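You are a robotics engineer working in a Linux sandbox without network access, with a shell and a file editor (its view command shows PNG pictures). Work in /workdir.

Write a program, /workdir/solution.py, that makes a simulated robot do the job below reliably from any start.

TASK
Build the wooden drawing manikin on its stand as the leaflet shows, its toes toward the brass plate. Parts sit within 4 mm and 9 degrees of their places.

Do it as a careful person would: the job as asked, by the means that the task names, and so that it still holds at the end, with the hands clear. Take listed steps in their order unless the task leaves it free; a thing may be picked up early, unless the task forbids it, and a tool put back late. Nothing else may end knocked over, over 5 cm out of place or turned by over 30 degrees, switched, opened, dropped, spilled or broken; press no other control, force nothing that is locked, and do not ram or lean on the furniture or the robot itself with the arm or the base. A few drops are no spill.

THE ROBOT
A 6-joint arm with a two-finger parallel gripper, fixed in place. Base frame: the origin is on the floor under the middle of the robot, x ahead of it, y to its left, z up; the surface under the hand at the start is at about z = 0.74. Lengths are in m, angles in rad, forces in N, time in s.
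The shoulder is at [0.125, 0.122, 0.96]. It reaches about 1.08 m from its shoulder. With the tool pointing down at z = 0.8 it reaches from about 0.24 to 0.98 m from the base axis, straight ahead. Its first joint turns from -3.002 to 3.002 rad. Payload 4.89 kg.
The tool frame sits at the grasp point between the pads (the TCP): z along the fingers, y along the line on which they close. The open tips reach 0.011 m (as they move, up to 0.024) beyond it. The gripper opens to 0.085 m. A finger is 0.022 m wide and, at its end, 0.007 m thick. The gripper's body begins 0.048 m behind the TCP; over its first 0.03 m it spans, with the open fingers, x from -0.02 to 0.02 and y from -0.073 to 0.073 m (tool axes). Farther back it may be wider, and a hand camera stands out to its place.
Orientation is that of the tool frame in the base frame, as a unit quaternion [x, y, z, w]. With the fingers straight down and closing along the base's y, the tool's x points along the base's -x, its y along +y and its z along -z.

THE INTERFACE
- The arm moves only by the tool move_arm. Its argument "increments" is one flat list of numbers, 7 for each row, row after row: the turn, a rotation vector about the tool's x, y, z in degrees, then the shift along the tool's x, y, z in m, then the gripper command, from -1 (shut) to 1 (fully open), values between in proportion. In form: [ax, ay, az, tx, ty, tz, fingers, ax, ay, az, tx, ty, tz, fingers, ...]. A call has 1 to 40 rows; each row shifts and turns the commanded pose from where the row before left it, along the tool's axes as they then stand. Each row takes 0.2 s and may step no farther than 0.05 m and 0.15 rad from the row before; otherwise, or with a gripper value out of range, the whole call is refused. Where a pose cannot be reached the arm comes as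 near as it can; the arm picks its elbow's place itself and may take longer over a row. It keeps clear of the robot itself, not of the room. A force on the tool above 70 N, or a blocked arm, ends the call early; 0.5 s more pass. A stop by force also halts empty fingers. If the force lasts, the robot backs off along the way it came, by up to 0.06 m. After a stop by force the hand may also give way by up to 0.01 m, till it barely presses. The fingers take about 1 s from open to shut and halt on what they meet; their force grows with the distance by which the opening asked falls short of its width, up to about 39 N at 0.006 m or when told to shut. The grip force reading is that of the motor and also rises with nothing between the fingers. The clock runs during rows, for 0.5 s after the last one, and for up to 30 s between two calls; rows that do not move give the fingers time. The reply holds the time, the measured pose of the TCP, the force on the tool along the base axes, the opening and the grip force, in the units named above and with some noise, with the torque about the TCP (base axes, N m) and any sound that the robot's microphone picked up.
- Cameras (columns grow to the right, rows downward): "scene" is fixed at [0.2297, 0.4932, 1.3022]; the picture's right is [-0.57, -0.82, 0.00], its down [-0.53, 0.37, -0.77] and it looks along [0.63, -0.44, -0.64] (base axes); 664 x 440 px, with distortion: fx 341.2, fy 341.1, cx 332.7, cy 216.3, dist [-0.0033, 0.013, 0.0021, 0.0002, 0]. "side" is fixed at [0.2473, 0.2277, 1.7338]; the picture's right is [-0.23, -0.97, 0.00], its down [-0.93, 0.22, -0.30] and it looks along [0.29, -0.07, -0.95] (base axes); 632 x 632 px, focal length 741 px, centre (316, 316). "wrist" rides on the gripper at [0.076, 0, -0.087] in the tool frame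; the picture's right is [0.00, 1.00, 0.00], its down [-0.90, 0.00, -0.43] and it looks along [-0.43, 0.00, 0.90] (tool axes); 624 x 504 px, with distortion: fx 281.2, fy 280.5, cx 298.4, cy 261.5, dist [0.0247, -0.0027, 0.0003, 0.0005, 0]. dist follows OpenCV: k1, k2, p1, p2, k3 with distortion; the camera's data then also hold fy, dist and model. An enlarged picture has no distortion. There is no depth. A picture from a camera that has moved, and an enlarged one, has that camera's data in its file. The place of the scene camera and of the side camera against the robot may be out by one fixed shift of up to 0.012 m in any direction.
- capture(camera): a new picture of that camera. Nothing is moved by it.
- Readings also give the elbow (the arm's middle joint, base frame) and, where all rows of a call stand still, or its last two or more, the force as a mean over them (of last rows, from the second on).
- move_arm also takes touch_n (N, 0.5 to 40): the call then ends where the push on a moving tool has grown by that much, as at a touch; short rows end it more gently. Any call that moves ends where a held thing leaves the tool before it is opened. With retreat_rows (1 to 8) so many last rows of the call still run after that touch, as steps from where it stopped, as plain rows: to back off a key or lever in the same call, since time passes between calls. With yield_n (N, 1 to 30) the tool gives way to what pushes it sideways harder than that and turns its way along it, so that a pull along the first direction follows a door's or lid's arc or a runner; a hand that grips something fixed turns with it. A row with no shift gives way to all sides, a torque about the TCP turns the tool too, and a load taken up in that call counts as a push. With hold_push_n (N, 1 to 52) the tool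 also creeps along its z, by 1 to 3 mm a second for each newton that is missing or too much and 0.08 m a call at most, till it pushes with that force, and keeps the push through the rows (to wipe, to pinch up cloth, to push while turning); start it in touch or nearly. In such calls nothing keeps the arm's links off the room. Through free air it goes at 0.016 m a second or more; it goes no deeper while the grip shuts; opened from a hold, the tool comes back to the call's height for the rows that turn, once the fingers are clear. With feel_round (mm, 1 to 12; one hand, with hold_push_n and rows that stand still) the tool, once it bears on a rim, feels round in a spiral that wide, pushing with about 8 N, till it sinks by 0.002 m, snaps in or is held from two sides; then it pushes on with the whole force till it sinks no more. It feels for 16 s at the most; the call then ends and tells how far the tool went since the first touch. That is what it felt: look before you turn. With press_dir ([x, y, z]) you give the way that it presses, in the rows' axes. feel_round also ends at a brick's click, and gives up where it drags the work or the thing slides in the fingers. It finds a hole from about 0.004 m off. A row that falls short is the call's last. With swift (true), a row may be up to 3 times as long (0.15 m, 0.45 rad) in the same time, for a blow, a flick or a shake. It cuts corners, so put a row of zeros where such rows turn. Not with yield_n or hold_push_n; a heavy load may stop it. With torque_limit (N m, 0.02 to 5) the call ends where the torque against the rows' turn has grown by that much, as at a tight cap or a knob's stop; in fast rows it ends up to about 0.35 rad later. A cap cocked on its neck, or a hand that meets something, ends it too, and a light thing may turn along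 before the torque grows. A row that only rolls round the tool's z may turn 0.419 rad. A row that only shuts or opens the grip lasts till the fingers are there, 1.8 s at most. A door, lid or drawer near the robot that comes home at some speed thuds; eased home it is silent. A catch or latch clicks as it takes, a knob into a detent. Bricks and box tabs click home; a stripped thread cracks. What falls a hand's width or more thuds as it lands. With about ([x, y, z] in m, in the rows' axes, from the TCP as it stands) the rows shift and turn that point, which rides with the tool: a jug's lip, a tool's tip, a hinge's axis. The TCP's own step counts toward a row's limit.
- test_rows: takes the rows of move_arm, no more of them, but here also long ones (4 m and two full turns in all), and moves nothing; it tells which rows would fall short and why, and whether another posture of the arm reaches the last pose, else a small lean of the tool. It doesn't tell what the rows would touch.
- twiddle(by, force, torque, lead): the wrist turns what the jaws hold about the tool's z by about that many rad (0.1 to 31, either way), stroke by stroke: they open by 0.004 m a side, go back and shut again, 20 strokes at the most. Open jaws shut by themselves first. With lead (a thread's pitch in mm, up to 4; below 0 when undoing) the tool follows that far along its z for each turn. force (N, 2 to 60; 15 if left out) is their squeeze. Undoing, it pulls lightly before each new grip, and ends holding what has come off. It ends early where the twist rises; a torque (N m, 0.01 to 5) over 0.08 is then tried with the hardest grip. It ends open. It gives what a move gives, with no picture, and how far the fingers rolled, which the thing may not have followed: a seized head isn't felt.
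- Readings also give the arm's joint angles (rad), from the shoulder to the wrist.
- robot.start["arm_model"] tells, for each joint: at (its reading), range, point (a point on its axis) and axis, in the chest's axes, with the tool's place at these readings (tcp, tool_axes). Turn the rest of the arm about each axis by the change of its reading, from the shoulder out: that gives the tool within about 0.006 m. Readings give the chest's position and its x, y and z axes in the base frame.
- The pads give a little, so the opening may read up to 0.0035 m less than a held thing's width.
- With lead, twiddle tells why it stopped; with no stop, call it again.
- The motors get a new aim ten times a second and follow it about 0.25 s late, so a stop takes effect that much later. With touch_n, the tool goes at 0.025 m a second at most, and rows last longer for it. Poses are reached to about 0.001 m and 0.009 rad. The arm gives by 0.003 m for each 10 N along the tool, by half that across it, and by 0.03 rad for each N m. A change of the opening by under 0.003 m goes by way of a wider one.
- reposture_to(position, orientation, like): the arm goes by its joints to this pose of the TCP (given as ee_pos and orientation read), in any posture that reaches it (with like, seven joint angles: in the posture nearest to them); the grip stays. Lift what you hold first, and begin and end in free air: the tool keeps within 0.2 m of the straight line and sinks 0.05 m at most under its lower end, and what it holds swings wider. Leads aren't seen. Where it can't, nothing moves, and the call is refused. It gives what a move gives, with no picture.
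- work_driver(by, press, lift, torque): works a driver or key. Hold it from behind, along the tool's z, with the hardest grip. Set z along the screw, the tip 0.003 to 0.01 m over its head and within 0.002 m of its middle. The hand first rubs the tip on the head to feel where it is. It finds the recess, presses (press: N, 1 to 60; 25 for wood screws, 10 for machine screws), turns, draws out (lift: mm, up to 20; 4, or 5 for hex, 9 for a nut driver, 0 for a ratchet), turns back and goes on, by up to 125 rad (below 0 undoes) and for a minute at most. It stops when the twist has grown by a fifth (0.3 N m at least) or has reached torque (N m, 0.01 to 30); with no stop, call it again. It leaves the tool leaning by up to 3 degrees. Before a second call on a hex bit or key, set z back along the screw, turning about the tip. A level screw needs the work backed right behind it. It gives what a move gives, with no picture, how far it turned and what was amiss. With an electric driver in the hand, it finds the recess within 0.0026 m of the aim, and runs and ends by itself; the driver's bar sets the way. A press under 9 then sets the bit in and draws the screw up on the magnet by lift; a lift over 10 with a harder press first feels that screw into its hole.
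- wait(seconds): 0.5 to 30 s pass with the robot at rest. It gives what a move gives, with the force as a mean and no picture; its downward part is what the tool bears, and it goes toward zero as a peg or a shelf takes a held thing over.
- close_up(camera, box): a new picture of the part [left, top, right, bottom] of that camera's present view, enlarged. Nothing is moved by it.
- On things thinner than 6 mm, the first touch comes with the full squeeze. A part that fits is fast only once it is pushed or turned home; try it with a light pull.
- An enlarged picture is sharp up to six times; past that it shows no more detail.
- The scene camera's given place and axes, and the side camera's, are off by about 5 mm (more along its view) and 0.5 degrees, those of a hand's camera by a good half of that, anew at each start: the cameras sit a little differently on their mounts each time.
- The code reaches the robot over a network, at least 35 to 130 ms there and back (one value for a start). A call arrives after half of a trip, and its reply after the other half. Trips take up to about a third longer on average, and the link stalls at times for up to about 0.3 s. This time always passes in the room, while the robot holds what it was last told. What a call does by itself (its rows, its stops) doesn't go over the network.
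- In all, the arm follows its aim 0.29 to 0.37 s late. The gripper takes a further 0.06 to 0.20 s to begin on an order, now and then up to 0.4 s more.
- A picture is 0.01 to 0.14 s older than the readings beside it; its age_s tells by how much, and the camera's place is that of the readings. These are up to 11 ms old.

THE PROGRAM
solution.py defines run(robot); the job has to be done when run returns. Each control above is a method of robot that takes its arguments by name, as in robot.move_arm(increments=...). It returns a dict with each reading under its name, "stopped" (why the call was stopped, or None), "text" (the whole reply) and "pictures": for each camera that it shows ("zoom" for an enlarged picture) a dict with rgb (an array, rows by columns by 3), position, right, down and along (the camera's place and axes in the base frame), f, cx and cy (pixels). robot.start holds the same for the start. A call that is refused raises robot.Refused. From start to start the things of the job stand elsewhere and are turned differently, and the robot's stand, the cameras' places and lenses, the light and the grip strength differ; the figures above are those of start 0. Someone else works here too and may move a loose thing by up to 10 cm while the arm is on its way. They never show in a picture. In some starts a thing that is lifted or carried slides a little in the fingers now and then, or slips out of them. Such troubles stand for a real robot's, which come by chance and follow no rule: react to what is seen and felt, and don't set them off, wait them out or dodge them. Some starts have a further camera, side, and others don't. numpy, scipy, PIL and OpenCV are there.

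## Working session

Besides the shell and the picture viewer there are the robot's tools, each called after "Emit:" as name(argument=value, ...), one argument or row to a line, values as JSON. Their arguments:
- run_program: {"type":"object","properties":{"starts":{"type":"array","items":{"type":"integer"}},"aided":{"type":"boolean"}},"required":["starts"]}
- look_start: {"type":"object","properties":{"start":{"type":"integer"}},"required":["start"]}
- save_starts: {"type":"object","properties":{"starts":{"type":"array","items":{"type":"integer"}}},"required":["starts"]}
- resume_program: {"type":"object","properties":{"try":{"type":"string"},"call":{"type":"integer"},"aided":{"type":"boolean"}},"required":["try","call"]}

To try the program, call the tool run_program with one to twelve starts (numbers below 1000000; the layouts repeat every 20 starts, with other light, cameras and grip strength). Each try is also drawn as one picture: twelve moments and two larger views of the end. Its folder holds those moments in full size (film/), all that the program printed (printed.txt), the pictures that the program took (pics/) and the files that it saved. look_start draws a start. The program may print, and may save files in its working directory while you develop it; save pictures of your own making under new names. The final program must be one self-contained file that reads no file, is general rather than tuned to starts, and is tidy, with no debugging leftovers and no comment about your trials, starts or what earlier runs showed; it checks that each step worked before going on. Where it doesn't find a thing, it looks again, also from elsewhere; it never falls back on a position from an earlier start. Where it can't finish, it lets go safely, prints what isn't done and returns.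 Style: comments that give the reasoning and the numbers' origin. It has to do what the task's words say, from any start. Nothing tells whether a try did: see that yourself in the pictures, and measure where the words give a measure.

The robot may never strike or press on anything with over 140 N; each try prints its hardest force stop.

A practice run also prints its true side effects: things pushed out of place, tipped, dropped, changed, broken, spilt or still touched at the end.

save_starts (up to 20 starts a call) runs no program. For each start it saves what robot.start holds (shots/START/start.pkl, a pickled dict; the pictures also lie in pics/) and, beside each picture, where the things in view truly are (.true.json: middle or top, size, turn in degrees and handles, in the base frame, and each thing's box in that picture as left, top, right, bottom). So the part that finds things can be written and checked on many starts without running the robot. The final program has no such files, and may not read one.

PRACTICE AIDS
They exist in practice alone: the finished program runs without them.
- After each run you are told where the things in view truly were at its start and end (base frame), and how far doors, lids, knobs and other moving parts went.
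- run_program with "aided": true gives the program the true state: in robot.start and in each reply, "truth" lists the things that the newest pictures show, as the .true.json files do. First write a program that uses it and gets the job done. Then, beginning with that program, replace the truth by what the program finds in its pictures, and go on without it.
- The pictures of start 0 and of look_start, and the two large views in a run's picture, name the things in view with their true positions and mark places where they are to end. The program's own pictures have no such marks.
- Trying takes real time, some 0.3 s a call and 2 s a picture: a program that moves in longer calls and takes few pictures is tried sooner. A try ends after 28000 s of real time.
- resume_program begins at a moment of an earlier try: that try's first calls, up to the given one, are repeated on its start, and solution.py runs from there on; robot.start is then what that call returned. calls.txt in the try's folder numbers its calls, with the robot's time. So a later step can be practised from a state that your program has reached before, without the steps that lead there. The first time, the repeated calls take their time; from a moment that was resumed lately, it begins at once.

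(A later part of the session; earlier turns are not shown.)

Emit:
run_program(
  starts=[109,116,100,114,119,105],
  aided=true,
)

```text
start 109: the program ran to its end; ended at 34 s after 26 calls; force stops 0; side effects: none; picture: runs/019_start109/film.png
truly, at the start (base frame, m): manikin stand middle [0.386, 0.114, 0.856], turned 150.0 degrees; manikin foot middle [0.408, 0.298, 0.75], turned 130.0 degrees; manikin foot middle [0.667, 0.429, 0.75], turned 123.0 degrees; manikin shin middle [0.64, 0.182, 0.786], turned -80.0 degrees; manikin shin middle [0.687, 0.313, 0.786], turned -80.0 degrees; manikin thigh middle [0.697, 0.254, 0.787], turned -80.0 degrees; manikin thigh middle [0.708, 0.195, 0.787], turned -80.0 degrees; manikin pelvis middle [0.625, -0.21, 0.754], turned 97.0 degrees; manikin waist ball middle [0.581, 0.057, 0.749], turned -31.0 degrees; manikin chest middle [0.504, -0.143, 0.773], turned -93.0 degrees; manikin head middle [0.587, -0.071, 0.76], turned 144.0 degrees; manikin upper arm middle [0.412, -0.038, 0.752], turned -93.0 degrees; manikin forearm middle [0.618, 0.3, 0.784], turned -80.0 degrees; manikin upper arm middle [0.432, -0.135, 0.752], turned -61.0 degrees; manikin forearm middle [0.629, 0.241, 0.784], turned -80.0 degrees; peg board middle [0.663, 0.248, 0.749], turned -80.0 degrees
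truly, at the end (base frame, m): manikin stand middle [0.386, 0.114, 0.856], turned 150.0 degrees; manikin foot middle [0.408, 0.298, 0.75], turned 130.0 degrees; manikin foot middle [0.667, 0.429, 0.75], turned 123.0 degrees; manikin shin middle [0.64, 0.182, 0.786], turned -80.0 degrees; manikin shin middle [0.687, 0.313, 0.786], turned -80.0 degrees; manikin thigh middle [0.697, 0.254, 0.787], turned -80.0 degrees; manikin thigh middle [0.708, 0.195, 0.787], turned -80.0 degrees; manikin pelvis middle [0.625, -0.21, 0.754], turned 97.0 degrees; manikin waist ball middle [0.581, 0.057, 0.749], turned -31.0 degrees; manikin chest middle [0.504, -0.143, 0.773], turned -93.0 degrees; manikin head middle [0.587, -0.071, 0.76], turned 144.0 degrees; manikin upper arm middle [0.412, -0.038, 0.752], turned -93.0 degrees; manikin forearm middle [0.618, 0.3, 0.784], turned -80.0 degrees; manikin upper arm middle [0.432, -0.135, 0.752], turned -61.0 degrees; manikin forearm middle [0.629, 0.241, 0.784], turned -80.0 degrees; peg board middle [0.663, 0.248, 0.749], turned -80.0 degrees
stopped the stand and its leaflet are not to be seen

start 116: the program ran to its end; ended at 1477 s after 900 calls; force stops 0; side effects: none; picture: runs/019_start116/film.png
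truly, at the start (base frame, m): manikin stand middle [0.574, -0.178, 0.856], turned 32.0 degrees; manikin foot middle [0.674, 0.002, 0.75], turned -49.0 degrees; manikin foot middle [0.459, -0.088, 0.75], turned -79.0 degrees; manikin shin middle [0.726, -0.134, 0.786], turned -133.0 degrees; manikin shin middle [0.859, -0.095, 0.786], turned -133.0 degrees; manikin thigh middle [0.818, -0.139, 0.787], turned -133.0 degrees; manikin thigh middle [0.777, -0.182, 0.787], turned -133.0 degrees; manikin pelvis middle [0.489, -0.379, 0.754], turned 76.0 degrees; manikin waist ball middle [0.351, -0.12, 0.749], turned -141.0 degrees; manikin chest middle [0.256, -0.474, 0.773], turned -61.0 degrees; manikin head middle [0.428, -0.492, 0.76], turned 76.0 degrees; manikin upper arm middle [0.415, -0.299, 0.752], turned -117.0 degrees; manikin forearm middle [0.808, -0.047, 0.784], turned -133.0 degrees; manikin upper arm middle [0.318, -0.346, 0.752], turned -95.0 degrees; manikin forearm middle [0.767, -0.091, 0.784], turned -133.0 degrees; peg board middle [0.792, -0.115, 0.749], turned -133.0 degrees
truly, at the end (base frame, m): manikin stand middle [0.574, -0.177, 0.856], turned 33.0 degrees; manikin foot middle [0.563, -0.191, 0.77], turned 33.0 degrees; manikin foot middle [0.59, -0.173, 0.77], turned 33.0 degrees; manikin shin middle [0.557, -0.181, 0.814], turned 138.0 degrees; manikin shin middle [0.584, -0.164, 0.814], turned 53.0 degrees; manikin thigh middle [0.584, -0.164, 0.873], turned -134.0 degrees; manikin thigh middle [0.557, -0.181, 0.873], turned -178.0 degrees; manikin pelvis middle [0.571, -0.173, 0.912], turned 33.0 degrees; manikin waist ball middle [0.571, -0.173, 0.935], turned -148.0 degrees; manikin chest middle [0.571, -0.173, 0.977], turned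 32.0 degrees; manikin head middle [0.571, -0.173, 1.02], turned 138.0 degrees; manikin upper arm middle [0.514, -0.209, 0.989], turned -148.0 degrees; manikin forearm middle [0.652, -0.121, 1.022], turned -148.0 degrees; manikin upper arm middle [0.628, -0.137, 0.989], turned 32.0 degrees; manikin forearm middle [0.49, -0.225, 1.022], turned 33.0 degrees
Trying again: forced drop.
Trying again: the foot slipped out of the fingers.
Trying again: forced drop.
Trying again: the shin did not stay on.
Trying again: forced drop.
Trying again: the shin slipped out of the fingers.
Trying again: forced drop.
Trying again: the thigh slipped out of the fingers.
Trying again: forced drop.
Trying again: the pelvis slipped out of the fingers.

start 100: the program ran to its end; ended at 2011 s after 1214 calls; force stops 0; side effects: none; picture: runs/019_start100/film.png
truly, at the start (base frame, m): manikin stand middle [0.497, 0.17, 0.856], turned -88.0 degrees; manikin foot middle [0.431, 0.043, 0.75], turned 51.0 degrees; manikin foot middle [0.324, 0.052, 0.75], turned 56.0 degrees; manikin shin middle [0.551, 0.36, 0.786], turned -106.0 degrees; manikin shin middle [0.651, 0.457, 0.786], turned -106.0 degrees; manikin thigh middle [0.635, 0.399, 0.787], turned -106.0 degrees; manikin thigh middle [0.618, 0.341, 0.787], turned -106.0 degrees; manikin pelvis middle [0.523, -0.206, 0.754], turned -27.0 degrees; manikin waist ball middle [0.625, -0.061, 0.749], turned 112.0 degrees; manikin chest middle [0.616, 0.099, 0.773], turned -75.0 degrees; manikin head middle [0.551, -0.002, 0.76], turned 165.0 degrees; manikin upper arm middle [0.49, -0.069, 0.752], turned -86.0 degrees; manikin forearm middle [0.584, 0.476, 0.784], turned -106.0 degrees; manikin upper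 arm middle [0.35, -0.089, 0.752], turned -107.0 degrees; manikin forearm middle [0.568, 0.418, 0.784], turned -106.0 degrees; leaflet middle [0.789, -0.051, 0.873], turned -93.0 degrees
truly, at the end (base frame, m): manikin stand middle [0.472, 0.262, 0.856], turned -39.0 degrees; manikin foot middle [0.456, 0.268, 0.77], turned -39.0 degrees; manikin foot middle [0.481, 0.248, 0.77], turned -39.0 degrees; manikin shin middle [0.464, 0.277, 0.814], turned -164.0 degrees; manikin shin middle [0.489, 0.257, 0.814], turned 96.0 degrees; manikin thigh middle [0.464, 0.277, 0.873], turned -7.0 degrees; manikin thigh middle [0.489, 0.256, 0.873], turned -63.0 degrees; manikin pelvis middle [0.476, 0.267, 0.912], turned -40.0 degrees; manikin waist ball middle [0.476, 0.267, 0.935], turned 140.0 degrees; manikin chest middle [0.476, 0.267, 0.977], turned -40.0 degrees; manikin head middle [0.476, 0.267, 1.02], turned -129.0 degrees; manikin upper arm middle [0.528, 0.224, 0.989], turned -40.0 degrees; manikin forearm middle [0.551, 0.205, 1.022], turned 142.0 degrees; manikin upper arm middle [0.424, 0.31, 0.989], turned 140.0 degrees; manikin forearm middle [0.402, 0.328, 1.022], turned -38.0 degrees
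Trying again: forced drop.
Trying again: the foot slipped out of the fingers.
Trying again: the arm did not arrive (stopped in row 15: the held thing left the tool; the commanded pose is now the measured one).
Trying again: the foot slipped out of the fingers.
Trying again: forced drop.
Trying again: the shin slipped out of the fingers.
Trying again: forced drop.
Trying again: the shin slipped out of the fingers.
Trying again: forced drop.
Trying again: the thigh slipped out of the fingers.
Trying again: forced drop.
Trying again: the pelvis slipped out of the fingers.
Trying again: the arm did not arrive (stopped in row 24: the held thing left the tool; the commanded pose is now the measured one).
Trying again: the upper arm slipped out of the fingers.
Trying again: the arm did not arrive (stopped in row 6: the held thing left the tool; the commanded pose is now the measured one).
Trying again: the upper arm slipped out of the fingers.
Trying again: the forearm has slid too far in the fingers.

start 114: the program ran to its end; ended at 2068 s after 1207 calls; force stops 0; side effects: none; picture: runs/019_start114/film.png
truly, at the start (base frame, m): manikin stand middle [0.528, -0.217, 0.856], turned 9.0 degrees; manikin foot middle [0.582, 0.064, 0.75], turned 175.0 degrees; manikin foot middle [0.682, -0.011, 0.75], turned 107.0 degrees; manikin shin middle [0.693, -0.145, 0.786], turned -132.0 degrees; manikin shin middle [0.825, -0.103, 0.786], turned -132.0 degrees; manikin thigh middle [0.785, -0.147, 0.787], turned -132.0 degrees; manikin thigh middle [0.745, -0.192, 0.787], turned -132.0 degrees; manikin pelvis middle [0.426, -0.331, 0.754], turned -76.0 degrees; manikin waist ball middle [0.421, -0.089, 0.749], turned -4.0 degrees; manikin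 chest middle [0.703, -0.309, 0.773], turned -120.0 degrees; manikin head middle [0.361, -0.498, 0.76], turned 90.0 degrees; manikin upper arm middle [0.364, -0.277, 0.752], turned -113.0 degrees; manikin forearm middle [0.774, -0.056, 0.784], turned -132.0 degrees; manikin upper arm middle [0.264, -0.265, 0.752], turned -118.0 degrees; manikin forearm middle [0.733, -0.1, 0.784], turned -132.0 degrees; peg board middle [0.759, -0.124, 0.749], turned -132.0 degrees
truly, at the end (base frame, m): manikin stand middle [0.488, -0.227, 0.856], turned 30.0 degrees; manikin foot middle [0.505, -0.224, 0.77], turned 30.0 degrees; manikin foot middle [0.477, -0.241, 0.77], turned 30.0 degrees; manikin shin middle [0.499, -0.214, 0.814], turned 111.0 degrees; manikin shin middle [0.471, -0.23, 0.814], turned -22.0 degrees; manikin thigh middle [0.499, -0.214, 0.873], turned -136.0 degrees; manikin thigh middle [0.471, -0.23, 0.873], turned -151.0 degrees; manikin pelvis middle [0.485, -0.222, 0.912], turned -150.0 degrees; manikin waist ball middle [0.485, -0.222, 0.935], turned 30.0 degrees; manikin chest middle [0.485, -0.222, 0.977], turned -150.0 degrees; manikin head middle [0.485, -0.222, 1.02], turned 92.0 degrees; manikin upper arm middle [0.543, -0.188, 0.989], turned 30.0 degrees; manikin forearm middle [0.568, -0.174, 1.022], turned -148.0 degrees; manikin upper arm middle [0.427, -0.257, 0.989], turned -150.0 degrees; manikin forearm middle [0.402, -0.272, 1.022], turned -150.0 degrees
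Trying again: forced drop.
Trying again: the foot slipped out of the fingers.
Trying again: the foot has slid too far in the fingers.
Trying again: forced drop.
Trying again: the shin slipped out of the fingers.
Trying again: forced drop.
Trying again: the shin slipped out of the fingers.
Trying again: there is no clear way.
Trying again: forced drop.
Trying again: the thigh slipped out of the fingers.
Trying again: forced drop.
Trying again: the pelvis slipped out of the fingers.

start 119: the program ran to its end; ended at 1842 s after 1149 calls; force stops 0; side effects: none; picture: runs/019_start119/film.png
truly, at the start (base frame, m): manikin stand middle [0.632, -0.371, 0.856], turned 50.0 degrees; manikin foot middle [0.637, -0.131, 0.75], turned 100.0 degrees; manikin foot middle [0.417, -0.232, 0.75], turned -36.0 degrees; manikin shin middle [0.755, -0.283, 0.786], turned -114.0 degrees; manikin shin middle [0.869, -0.203, 0.786], turned -114.0 degrees; manikin thigh middle [0.844, -0.258, 0.787], turned -114.0 degrees; manikin thigh middle [0.819, -0.312, 0.787], turned -114.0 degrees; manikin pelvis middle [0.561, -0.25, 0.754], turned -78.0 degrees; manikin waist ball middle [0.565, -0.165, 0.749], turned -43.0 degrees; manikin chest middle [0.364, -0.497, 0.773], turned 65.0 degrees; manikin head middle [0.452, -0.393, 0.76], turned -113.0 degrees; manikin upper arm middle [0.481, -0.307, 0.752], turned -163.0 degrees; manikin forearm middle [0.805, -0.174, 0.784], turned -114.0 degrees; manikin upper arm middle [0.328, -0.406, 0.752], turned -126.0 degrees; manikin forearm middle [0.78, -0.229, 0.784], turned -114.0 degrees
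truly, at the end (base frame, m): manikin stand middle [0.632, -0.371, 0.856], turned 50.0 degrees; manikin foot middle [0.646, -0.363, 0.77], turned 50.0 degrees; manikin foot middle [0.626, -0.387, 0.77], turned 51.0 degrees; manikin shin middle [0.638, -0.355, 0.814], turned -85.0 degrees; manikin shin middle [0.617, -0.38, 0.814], turned -8.0 degrees; manikin thigh middle [0.617, -0.38, 0.873], turned 91.0 degrees; manikin thigh middle [0.637, -0.355, 0.873], turned -154.0 degrees; manikin pelvis middle [0.627, -0.368, 0.912], turned -130.0 degrees; manikin waist ball middle [0.627, -0.368, 0.935], turned -130.0 degrees; manikin chest middle [0.627, -0.367, 0.977], turned 50.0 degrees; manikin head middle [0.627, -0.367, 1.02], turned -64.0 degrees; manikin upper arm middle [0.584, -0.419, 0.989], turned -130.0 degrees; manikin forearm middle [0.566, -0.442, 1.022], turned -130.0 degrees; manikin upper arm middle [0.67, -0.316, 0.989], turned 50.0 degrees; manikin forearm middle [0.689, -0.293, 1.022], turned -130.0 degrees; leaflet middle [0.68, -0.677, 0.873], turned -133.0 degrees
Trying again: forced drop.
Trying again: the foot slipped out of the fingers.
Trying again: the arm did not arrive (stopped in row 9: the held thing left the tool; the commanded pose is now the measured one).
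Trying again: the shin slipped out of the fingers.
Trying again: forced drop.
Trying again: the shin slipped out of the fingers.
Trying again: forced drop.
Trying again: the thigh slipped out of the fingers.
Trying again: forced drop.
Trying again: the pelvis slipped out of the fingers.
Trying again: the arm did not arrive (stopped in row 11: the held thing left the tool; the commanded pose is now the measured one).
Trying again: the pelvis slipped out of the fingers.
Trying again: the forearm is not home.
stopped the stand is not to be found

start 105: the program ran to its end; ended at 1106 s after 759 calls; force stops 0; side effects: none; picture: runs/019_start105/film.png
truly, at the start (base frame, m): manikin stand middle [0.611, -0.293, 0.856], turned 49.0 degrees; manikin foot middle [0.618, -0.057, 0.75], turned 30.0 degrees; manikin foot middle [0.474, -0.177, 0.75], turned 13.0 degrees; manikin shin middle [0.78, -0.266, 0.786], turned -147.0 degrees; manikin shin middle [0.919, -0.259, 0.786], turned -147.0 degrees; manikin thigh middle [0.869, -0.292, 0.787], turned -147.0 degrees; manikin thigh middle [0.819, -0.325, 0.787], turned -147.0 degrees; manikin pelvis middle [0.419, -0.478, 0.754], turned 20.0 degrees; manikin waist ball middle [0.694, -0.428, 0.749], turned -73.0 degrees; manikin chest middle [0.368, -0.526, 0.773], turned -47.0 degrees; manikin head middle [0.485, -0.344, 0.76], turned -70.0 degrees; manikin upper arm middle [0.392, -0.306, 0.752], turned -129.0 degrees; manikin forearm middle [0.881, -0.2, 0.784], turned -147.0 degrees; manikin upper arm middle [0.4, -0.394, 0.752], turned -135.0 degrees; manikin forearm middle [0.831, -0.233, 0.784], turned -147.0 degrees; leaflet middle [0.652, -0.707, 0.873], turned -136.0 degrees
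truly, at the end (base frame, m): manikin stand middle [0.611, -0.294, 0.856], turned 49.0 degrees; manikin foot middle [0.626, -0.285, 0.77], turned 49.0 degrees; manikin foot middle [0.605, -0.31, 0.77], turned 49.0 degrees; manikin shin middle [0.617, -0.278, 0.814], turned 134.0 degrees; manikin shin middle [0.596, -0.302, 0.814], turned -111.0 degrees; manikin thigh middle [0.776, -0.519, 0.752], turned -135.0 degrees; manikin thigh middle [0.617, -0.278, 0.873], turned -142.0 degrees; manikin pelvis middle [0.419, -0.478, 0.754], turned 20.0 degrees; manikin waist ball middle [0.694, -0.428, 0.749], turned -73.0 degrees; manikin chest middle [0.368, -0.526, 0.773], turned -47.0 degrees; manikin head middle [0.485, -0.344, 0.76], turned -70.0 degrees; manikin upper arm middle [0.392, -0.306, 0.752], turned -129.0 degrees; manikin forearm middle [0.881, -0.2, 0.784], turned -147.0 degrees; manikin upper arm middle [0.4, -0.394, 0.752], turned -135.0 degrees; manikin forearm middle [0.831, -0.233, 0.784], turned -147.0 degrees; peg board middle [0.85, -0.262, 0.749], turned -147.0 degrees
Trying again: forced drop.
Trying again: the foot slipped out of the fingers.
Trying again: forced drop.
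Trying again: the shin slipped out of the fingers.
Trying again: forced drop.
Trying again: the shin slipped out of the fingers.
Trying again: forced drop.
Trying again: the thigh slipped out of the fingers.
Trying again: the thigh can't be gripped as it seems to lie.
Trying again: the thigh can't be gripped as it seems to lie.
Trying again: the thigh can't be gripped as it seems to lie.
Trying again: the thigh can't be gripped as it seems to lie.
Trying again: the thigh can't be gripped as it seems to lie.
Trying again: the thigh can't be gripped as it seems to lie.
Trying again: the thigh can't be gripped as it seems to lie.
Trying again: the thigh can't be gripped as it seems to lie.
Trying again: the thigh can't be gripped as it seems to lie.
Trying again: the thigh can't be gripped as it seems to lie.
Trying again: the thigh can't be gripped as it seems to lie.
Trying again: the thigh can't be gripped as it seems to lie.
Trying again: the thigh can't be gripped as it seems to lie.
Trying again: the thigh can't be gripped as it seems to lie.
Trying again: the thigh can't be gripped as it seems to lie.
Trying again: the thigh can't be gripped as it seems to lie.
Trying again: the thigh can't be gripped as it seems to lie.
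Trying again: the thigh can't be gripped as it seems to lie.
Trying again: the thigh can't be gripped as it seems to lie.
Trying again: the thigh can't be gripped as it seems to lie.
Trying again: the thigh can't be gripped as it seems to lie.
Trying again: the thigh can't be gripped as it seems to lie.
Trying again: the thigh can't be gripped as it seems to lie.
Trying again: the thigh can't be gripped as it seems to lie.
stopped trying again has not helped
```

```bash
cd /workdir; ls runs/019_start109/pics | head -30 | tr '\n' ' '; python3 - <<'EOF'
import cv2,glob,numpy as np
fs=sorted(glob.glob('/workdir/runs/019_start109/pics/*zoom*.png'))
ims=[cv2.resize(cv2.imread(f),(416,336)) for f in fs][:12]
while len(ims)%4: ims.append(0*ims[0])
cv2.imwrite('/workdir/pics/a.png',np.vstack([np.hstack(ims[i:i+4]) for i in range(0,len(ims),4)]))
EOF
```

```text
000_scene.json 000_scene.png 000_side.json 000_side.png 000_wrist.json 000_wrist.png 003_zoom.json 003_zoom.png 005_zoom.json 005_zoom.png 008_zoom.json 008_zoom.png 010_zoom.json 010_zoom.png 013_zoom.json 013_zoom.png 015_zoom.json 015_zoom.png 018_zoom.json 018_zoom.png 020_zoom.json 020_zoom.png 023_zoom.json 023_zoom.png 025_zoom.json 025_zoom.png 028_zoom.json 028_zoom.png 030_zoom.json 030_zoom.png 
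```

View /workdir/pics/a.png

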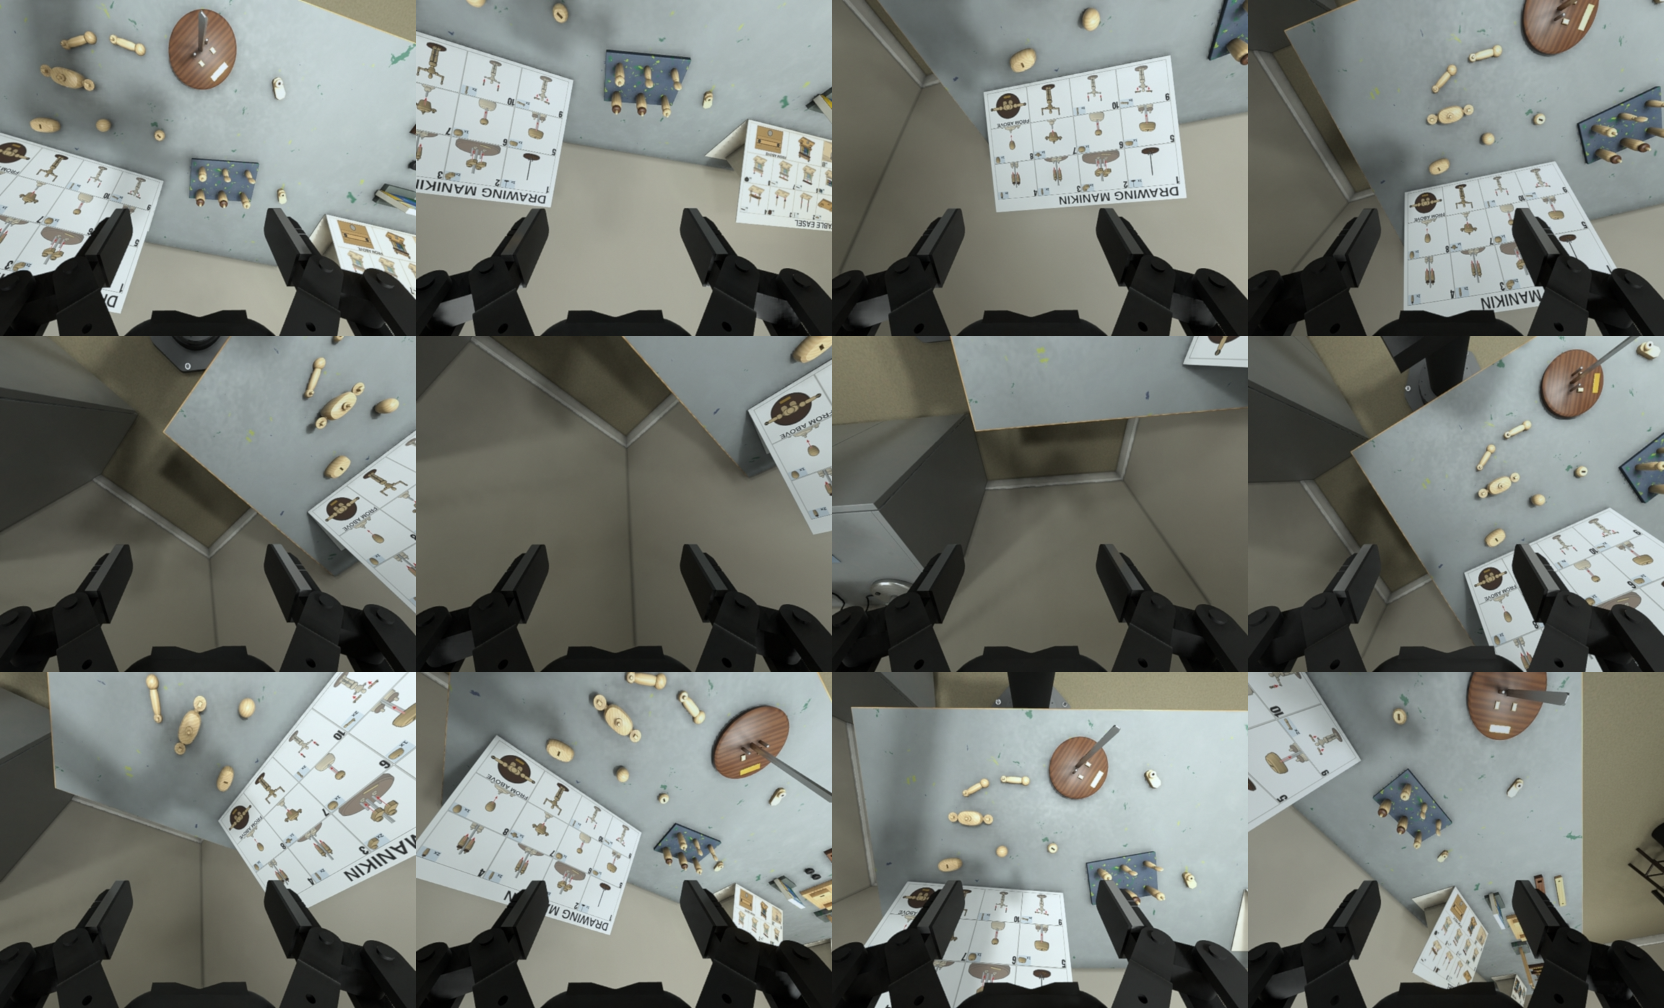

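```bash
cd /workdir; wc src/*.py; cat src/a_base.py src/b_kin.py src/c_arm.py
```

```text
   110    356   2757 src/a_base.py
    72    580   4327 src/b_kin.py
   118    642   5586 src/c_arm.py
   205   1432  10890 src/d_shapes.py
   295   2205  16760 src/e_fit.py
   303   2336  16985 src/f_plan.py
   220   1598  12190 src/g_find.py
   352   2371  19544 src/h_look.py
   218   1400  11548 src/i_hand.py
   328   2104  16647 src/j_job.py
    11     39    387 src/z_run.py
  2232  15063 117621 total
"""Build the wooden drawing manikin on its stand.

Lengths are in mm and angles in degrees unless a name says otherwise; a pose is a 4 x 4 matrix.
"""
import collections
import contextlib
import functools
import itertools

import cv2
import numpy as np
from scipy.spatial import ConvexHull
from scipy.spatial.transform import Rotation


class Trouble(Exception):
    """A step did not work out; the text says which."""


class NoWay(Trouble):
    """The hand can't get to where it should."""


class Lost(Trouble):
    """A part is not where it was thought to be."""

    def __init__(self, thing, text):
        super().__init__(f"the {thing.kind} {text}")
        self.thing = thing


class Hopeless(Exception):
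    """Looking and trying again has not helped."""


# ---------------------------------------------------------------- poses

def frame(turn=np.eye(3), place=(0, 0, 0)):
    pose = np.eye(4)
    pose[:3, :3] = turn
    pose[:3, 3] = place
    return pose


def shift(x, y, z):
    return frame(place=(x, y, z))


def twist(v):
    """The pose with shift v[:3] and rotation vector v[3:] (rad)."""
    return frame(cv2.Rodrigues(np.asarray(v[3:6], float))[0], v[:3])


def about(axis, degrees):
    v = np.zeros(6)
    v[3 + "xyz".index(axis)] = np.radians(degrees)
    return twist(v)


def upright(place, yaw):
    return shift(*place) @ about("z", yaw)


def inverse(pose):
    return frame(pose[:3, :3].T, -pose[:3, :3].T @ pose[:3, 3])


def moved(pose, points):
    return np.asarray(points, float) @ pose[:3, :3].T + pose[:3, 3]


def rotvec(pose):
    return Rotation.from_matrix(pose[:3, :3]).as_rotvec()


def yaw_of(pose):
    return np.degrees(np.arctan2(pose[1, 0] - pose[0, 1], pose[0, 0] + pose[1, 1]))


def lean_of(pose):
    return np.degrees(np.arccos(np.clip(pose[2, 2], -1, 1)))


def wrapped(degrees, period=360):
    return (degrees + period / 2) % period - period / 2


def apart(a, b):
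    """Distance and angle between two poses."""
    step = inverse(a) @ b
    return np.linalg.norm(step[:3, 3]), np.degrees(np.linalg.norm(rotvec(step)))


def unit(v):
    return np.asarray(v, float) / np.linalg.norm(v)


def pointing(azimuth, tilt):
    """The tool pointing down, its camera side toward the azimuth, its body leaning that way by tilt."""
    return about("z", azimuth) @ about("y", tilt) @ about("x", 180)


def line(a, b, step, turn=7.0):
    """Poses from a (left out) straight to b, no more than step and turn apart."""
    length, angle = apart(a, b)
    count = int(max(1, np.ceil(length / step - 1e-6), np.ceil(angle / turn - 1e-6)))
    spin = rotvec(inverse(a) @ b)
    return [shift(*(b[:3, 3] - a[:3, 3]) * t) @ a @ twist(np.r_[0, 0, 0, spin * t])
            for t in np.arange(1, count + 1) / count]

# ---------------------------------------------------------------- the arm's kinematics

class Kinematics:
    """Closed-form kinematics of the arm in the elbow-up, wrist-down posture in which it starts."""

    def __init__(self, start):
        model = start["arm_model"]
        point, axis = np.array(model["point"]) * 1000, np.array(model["axis"])
        across, outward, tool = axis[1], -axis[5], axis[6]
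        tcp = np.array(model["tcp"]) * 1000
        self.chest = frame(Rotation.from_matrix(np.array(start["chest axes"]).T).as_matrix(),
                           np.array(start["chest position"]) * 1000) @ shift(*point[0][:2], point[1][2])
        self.upper = np.linalg.norm(np.cross(point[3] - point[1], across))
        self.fore = np.linalg.norm(np.cross(point[4] - point[3], across))
        self.offset = (point[5] - point[0]) @ across
        self.wrist = (point[6] - point[5]) @ outward
        self.hand = (tcp - point[5]) @ tool
        # 0.06 rad inside each joint's range leaves room for the small corrections near a goal.
        self.limits = np.delete(np.array(model["range"]), 2, 0) + [0.06, -0.06]

    def joints(self, pose):
        """The six joint angles (rad) for a pose of the TCP, or None if it is out of reach."""
        pose = inverse(self.chest) @ pose
        x, z = pose[:3, 0], pose[:3, 2]
        centre = pose[:3, 3] - self.hand * z
        radius = np.hypot(centre[0], centre[1])
        if radius < self.offset + 50:
            return None
        q1 = np.arctan2(centre[1], centre[0]) - np.arcsin(self.offset / radius)
        ahead, across = np.array([np.cos(q1), np.sin(q1), 0]), np.array([-np.sin(q1), np.cos(q1), 0])
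        if abs(across @ z) > 0.9:
            return None
        outward = unit(np.cross(z, across))
        wrist = centre - self.wrist * outward
        r, h = wrist @ ahead, wrist[2]
        bend = (r * r + h * h - self.upper ** 2 - self.fore ** 2) / (2 * self.upper * self.fore)
        if not -1 < bend < np.cos(0.3):   # straighter than 0.3 rad, the arm is nearly singular
            return None
        q3 = np.arccos(bend)
        q2 = np.arctan2(r, h) - np.arctan2(self.fore * np.sin(q3), self.upper + self.fore * bend)
        if q3 > 2.77 - 0.075 * q2:        # 0.02 rad before test_rows has the wrist meet the arm's own base
            return None
        q4 = q2 + q3 - np.arctan2(-outward[2], outward @ ahead)
        q = np.array([q1, q2, q3, q4, np.arccos(across @ z), np.arctan2(np.cross(x, outward) @ z, -outward @ x)])
        return q if np.all((q > self.limits[:, 0]) & (q < self.limits[:, 1])) else None

    def chain(self, q):
        """The TCP's pose, and the arm's links as (end, end, radius)."""
        turned = self.chest @ about("z", np.degrees(q[0]))
        upper = turned @ about("y", np.degrees(q[1]))
        fore = upper @ shift(0, 0, self.upper) @ about("y", np.degrees(q[2]))
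        wrist = fore @ shift(0, self.offset, self.fore) @ about("y", -np.degrees(q[3]))
        hand = wrist @ shift(self.wrist, 0, 0) @ about("x", 90 - np.degrees(q[4])) @ pointing(180 - np.degrees(q[5]), 0)
        # The tubes and joint housings of a UR5e: 40 mm in radius from the forearm on, 58 mm before it.
        links = [(upper, (0, self.offset, 0), (0, self.offset, self.upper), 58),
                 (fore, (0, -10, 0), (0, self.offset + 20, 0), 58),
                 (fore, (0, 7, 0), (0, 7, self.fore), 42),
                 (fore, (0, -25, self.fore), (0, self.offset, self.fore), 42),
                 (wrist, (-25, 0, 0), (self.wrist, 0, 0), 42),
                 (hand, (0, 0, -25), (0, 0, 70), 42)]
        return hand @ shift(0, 0, self.hand), [(*moved(pose, [a, b]), radius) for pose, a, b, radius in links]

    def swing(self, a, b, step):
        """Poses from a (left out) to b along a straight line in the joints, which never winds a joint past its end."""
        qa, qb = self.joints(a), self.joints(b)
        if qa is None or qb is None:
            return None
        samples = [self.chain(qa + (qb - qa) * t)[0] for t in np.linspace(0, 1, 7)]
        spans = np.array([apart(p, q) for p, q in zip(samples, samples[1:])]).max(0) * 6
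        count = int(max(1, np.ceil(spans[0] / step), np.ceil(spans[1] / 8)))
        return [self.chain(qa + (qb - qa) * t)[0] for t in np.arange(1, count) / count] + [b]

# ---------------------------------------------------------------- the arm and its camera

OPEN = 85.0


class View:
    """One undistorted picture of the wrist camera, with the tool's pose and opening as it was taken."""

    def __init__(self, picture, tool, gap):
        self.rgb, self.tool, self.gap = picture["rgb"], tool, gap
        self.f = picture["f"]
        self.centre = np.array([picture["cx"], picture["cy"]]) - 0.5   # pixel centres lie on whole numbers
        self.size = np.array(self.rgb.shape[1::-1])

    def without(self, cast):
        """Take a colour cast out."""
        self.rgb = np.clip(self.rgb / cast, 0, 255).round().astype(np.uint8)
        return self

    def pixels(self, points):
        """Where points, given in the camera's frame, lie in the picture."""
        return self.f * points[..., :2] / np.maximum(points[..., 2:], 1.0) + self.centre

    def rays(self, pixels):
        return np.c_[(pixels - self.centre) / self.f, np.ones(len(pixels))]


class Arm:
    """Turns lists of poses into the robot's rows, and keeps track of the pose that is commanded."""

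    # The arm stays within 1 mm and 0.009 rad of its aim, about evenly spread.
    SCATTER = np.diag([0.5 ** 2] * 3 + [0.004 ** 2] * 3)

    def __init__(self, robot):
        self.robot = robot
        self.kin = Kinematics(robot.start)
        self.note(robot.start)
        self.aim, self.aim_doubt, self.opening = self.pose, self.SCATTER, OPEN
        self.lens, self.cast = robot.start["pictures"]["wrist"], np.ones(3)
        axes = np.c_[self.lens["right"], self.lens["down"], self.lens["along"]]
        self.mount = inverse(self.pose) @ frame(Rotation.from_matrix(axes).as_matrix(),
                                                np.array(self.lens["position"]) * 1000)

    def note(self, reply):
        self.pose = frame(Rotation.from_quat(reply["orientation"]).as_matrix(), np.array(reply["ee_pos"]) * 1000)
        self.joints = np.delete(reply["joint angles"], 2)   # the third of the seven readings is always 0
        self.gap = reply["finger_gap"] * 1000
        self.force = np.array(reply.get("mean force", reply["force"]))

    def rows(self, poses):
        rows = []
        for before, pose in zip([self.aim] + poses, poses):
            step = inverse(before) @ pose
            rows += [*np.degrees(rotvec(step)), *step[:3, 3] / 1000, self.opening / OPEN * 2 - 1]
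        return [float(value) for value in rows]

    def allows(self, poses):
        """Whether the robot, which alone knows its own body and masts, can go through these poses."""
        sampled = poses[::-(len(poses) // 41 + 1)][::-1]
        return "fall short" not in self.robot.test_rows(increments=self.rows(sampled))["text"]

    def send(self, poses, **options):
        """One call of move_arm. Tells whether it ended at a touch; any other early end is trouble."""
        reply = self.robot.move_arm(increments=self.rows(poses), **options)
        self.note(reply)
        stopped = reply["stopped"] or next((key for key in reply if "out of reach" in key), None)
        if not stopped:
            back = inverse(poses[-1]) @ self.aim
            carry = np.kron(np.eye(2), back[:3, :3])
            carry[:3, 3:] = np.cross(back[:3, 3], back[:3, :3].T).T
            self.aim, self.aim_doubt = poses[-1], carry @ self.aim_doubt @ carry.T + 0.03 * self.SCATTER
        elif "as much as was asked" in stopped:
            # After a touch the aim lies on the rows' line, as far along as the tool got.
            way = unit(poses[-1][:3, 3] - self.aim[:3, 3] + 1e-9)
            self.aim = shift(*way * (way @ (self.pose[:3, 3] - self.aim[:3, 3]))) @ self.aim
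        else:
            self.aim, self.aim_doubt = self.pose, 4 * self.SCATTER
            raise Trouble(f"the arm did not arrive ({stopped})")
        return bool(stopped)

    def learn_aim(self):
        """Rows are steps from an aim that no reading gives, so a Kalman filter learns it from poses in free air."""
        miss = inverse(self.aim) @ self.pose
        gain = self.aim_doubt @ np.linalg.inv(self.aim_doubt + self.SCATTER)
        self.aim = self.aim @ twist(gain @ np.r_[miss[:3, 3], rotvec(miss)])
        self.aim_doubt = (np.eye(6) - gain) @ self.aim_doubt

    def follow(self, poses, **options):
        """Two still rows at the end make up for the arm's lag of 0.37 s. Tells whether it ended at a touch."""
        poses = poses + [poses[-1]] * 2
        return any(self.send(poses[first:first + 40], **options) for first in range(0, len(poses), 40))

    def travel(self, poses):
        """Go through free air."""
        self.follow(poses)
        self.learn_aim()

    def go(self, goal, step=20):
        self.travel(line(self.aim, goal, step))

    def feel(self, goal, force, step=4):
        """Go straight to goal, unless the push on the tool grows by force (N) first. Tells whether it touched."""
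        return self.follow(line(self.aim, goal, step), touch_n=force)

    def rest(self):
        """Stand still for the mean force, which is three times as steady as one reading."""
        self.note(self.robot.wait(seconds=0.5))

    def fingers(self, opening):
        """A row that only works the fingers lasts till they are there."""
        self.opening = min(opening, OPEN)
        self.send([self.aim])

    def picture(self, box=None):
        height, width = self.lens["rgb"].shape[:2]
        reply = self.robot.close_up(camera="wrist", box=[int(v) for v in box or (0, 0, width, height)])
        return View(reply["pictures"]["zoom"], self.pose, self.gap).without(self.cast)
```

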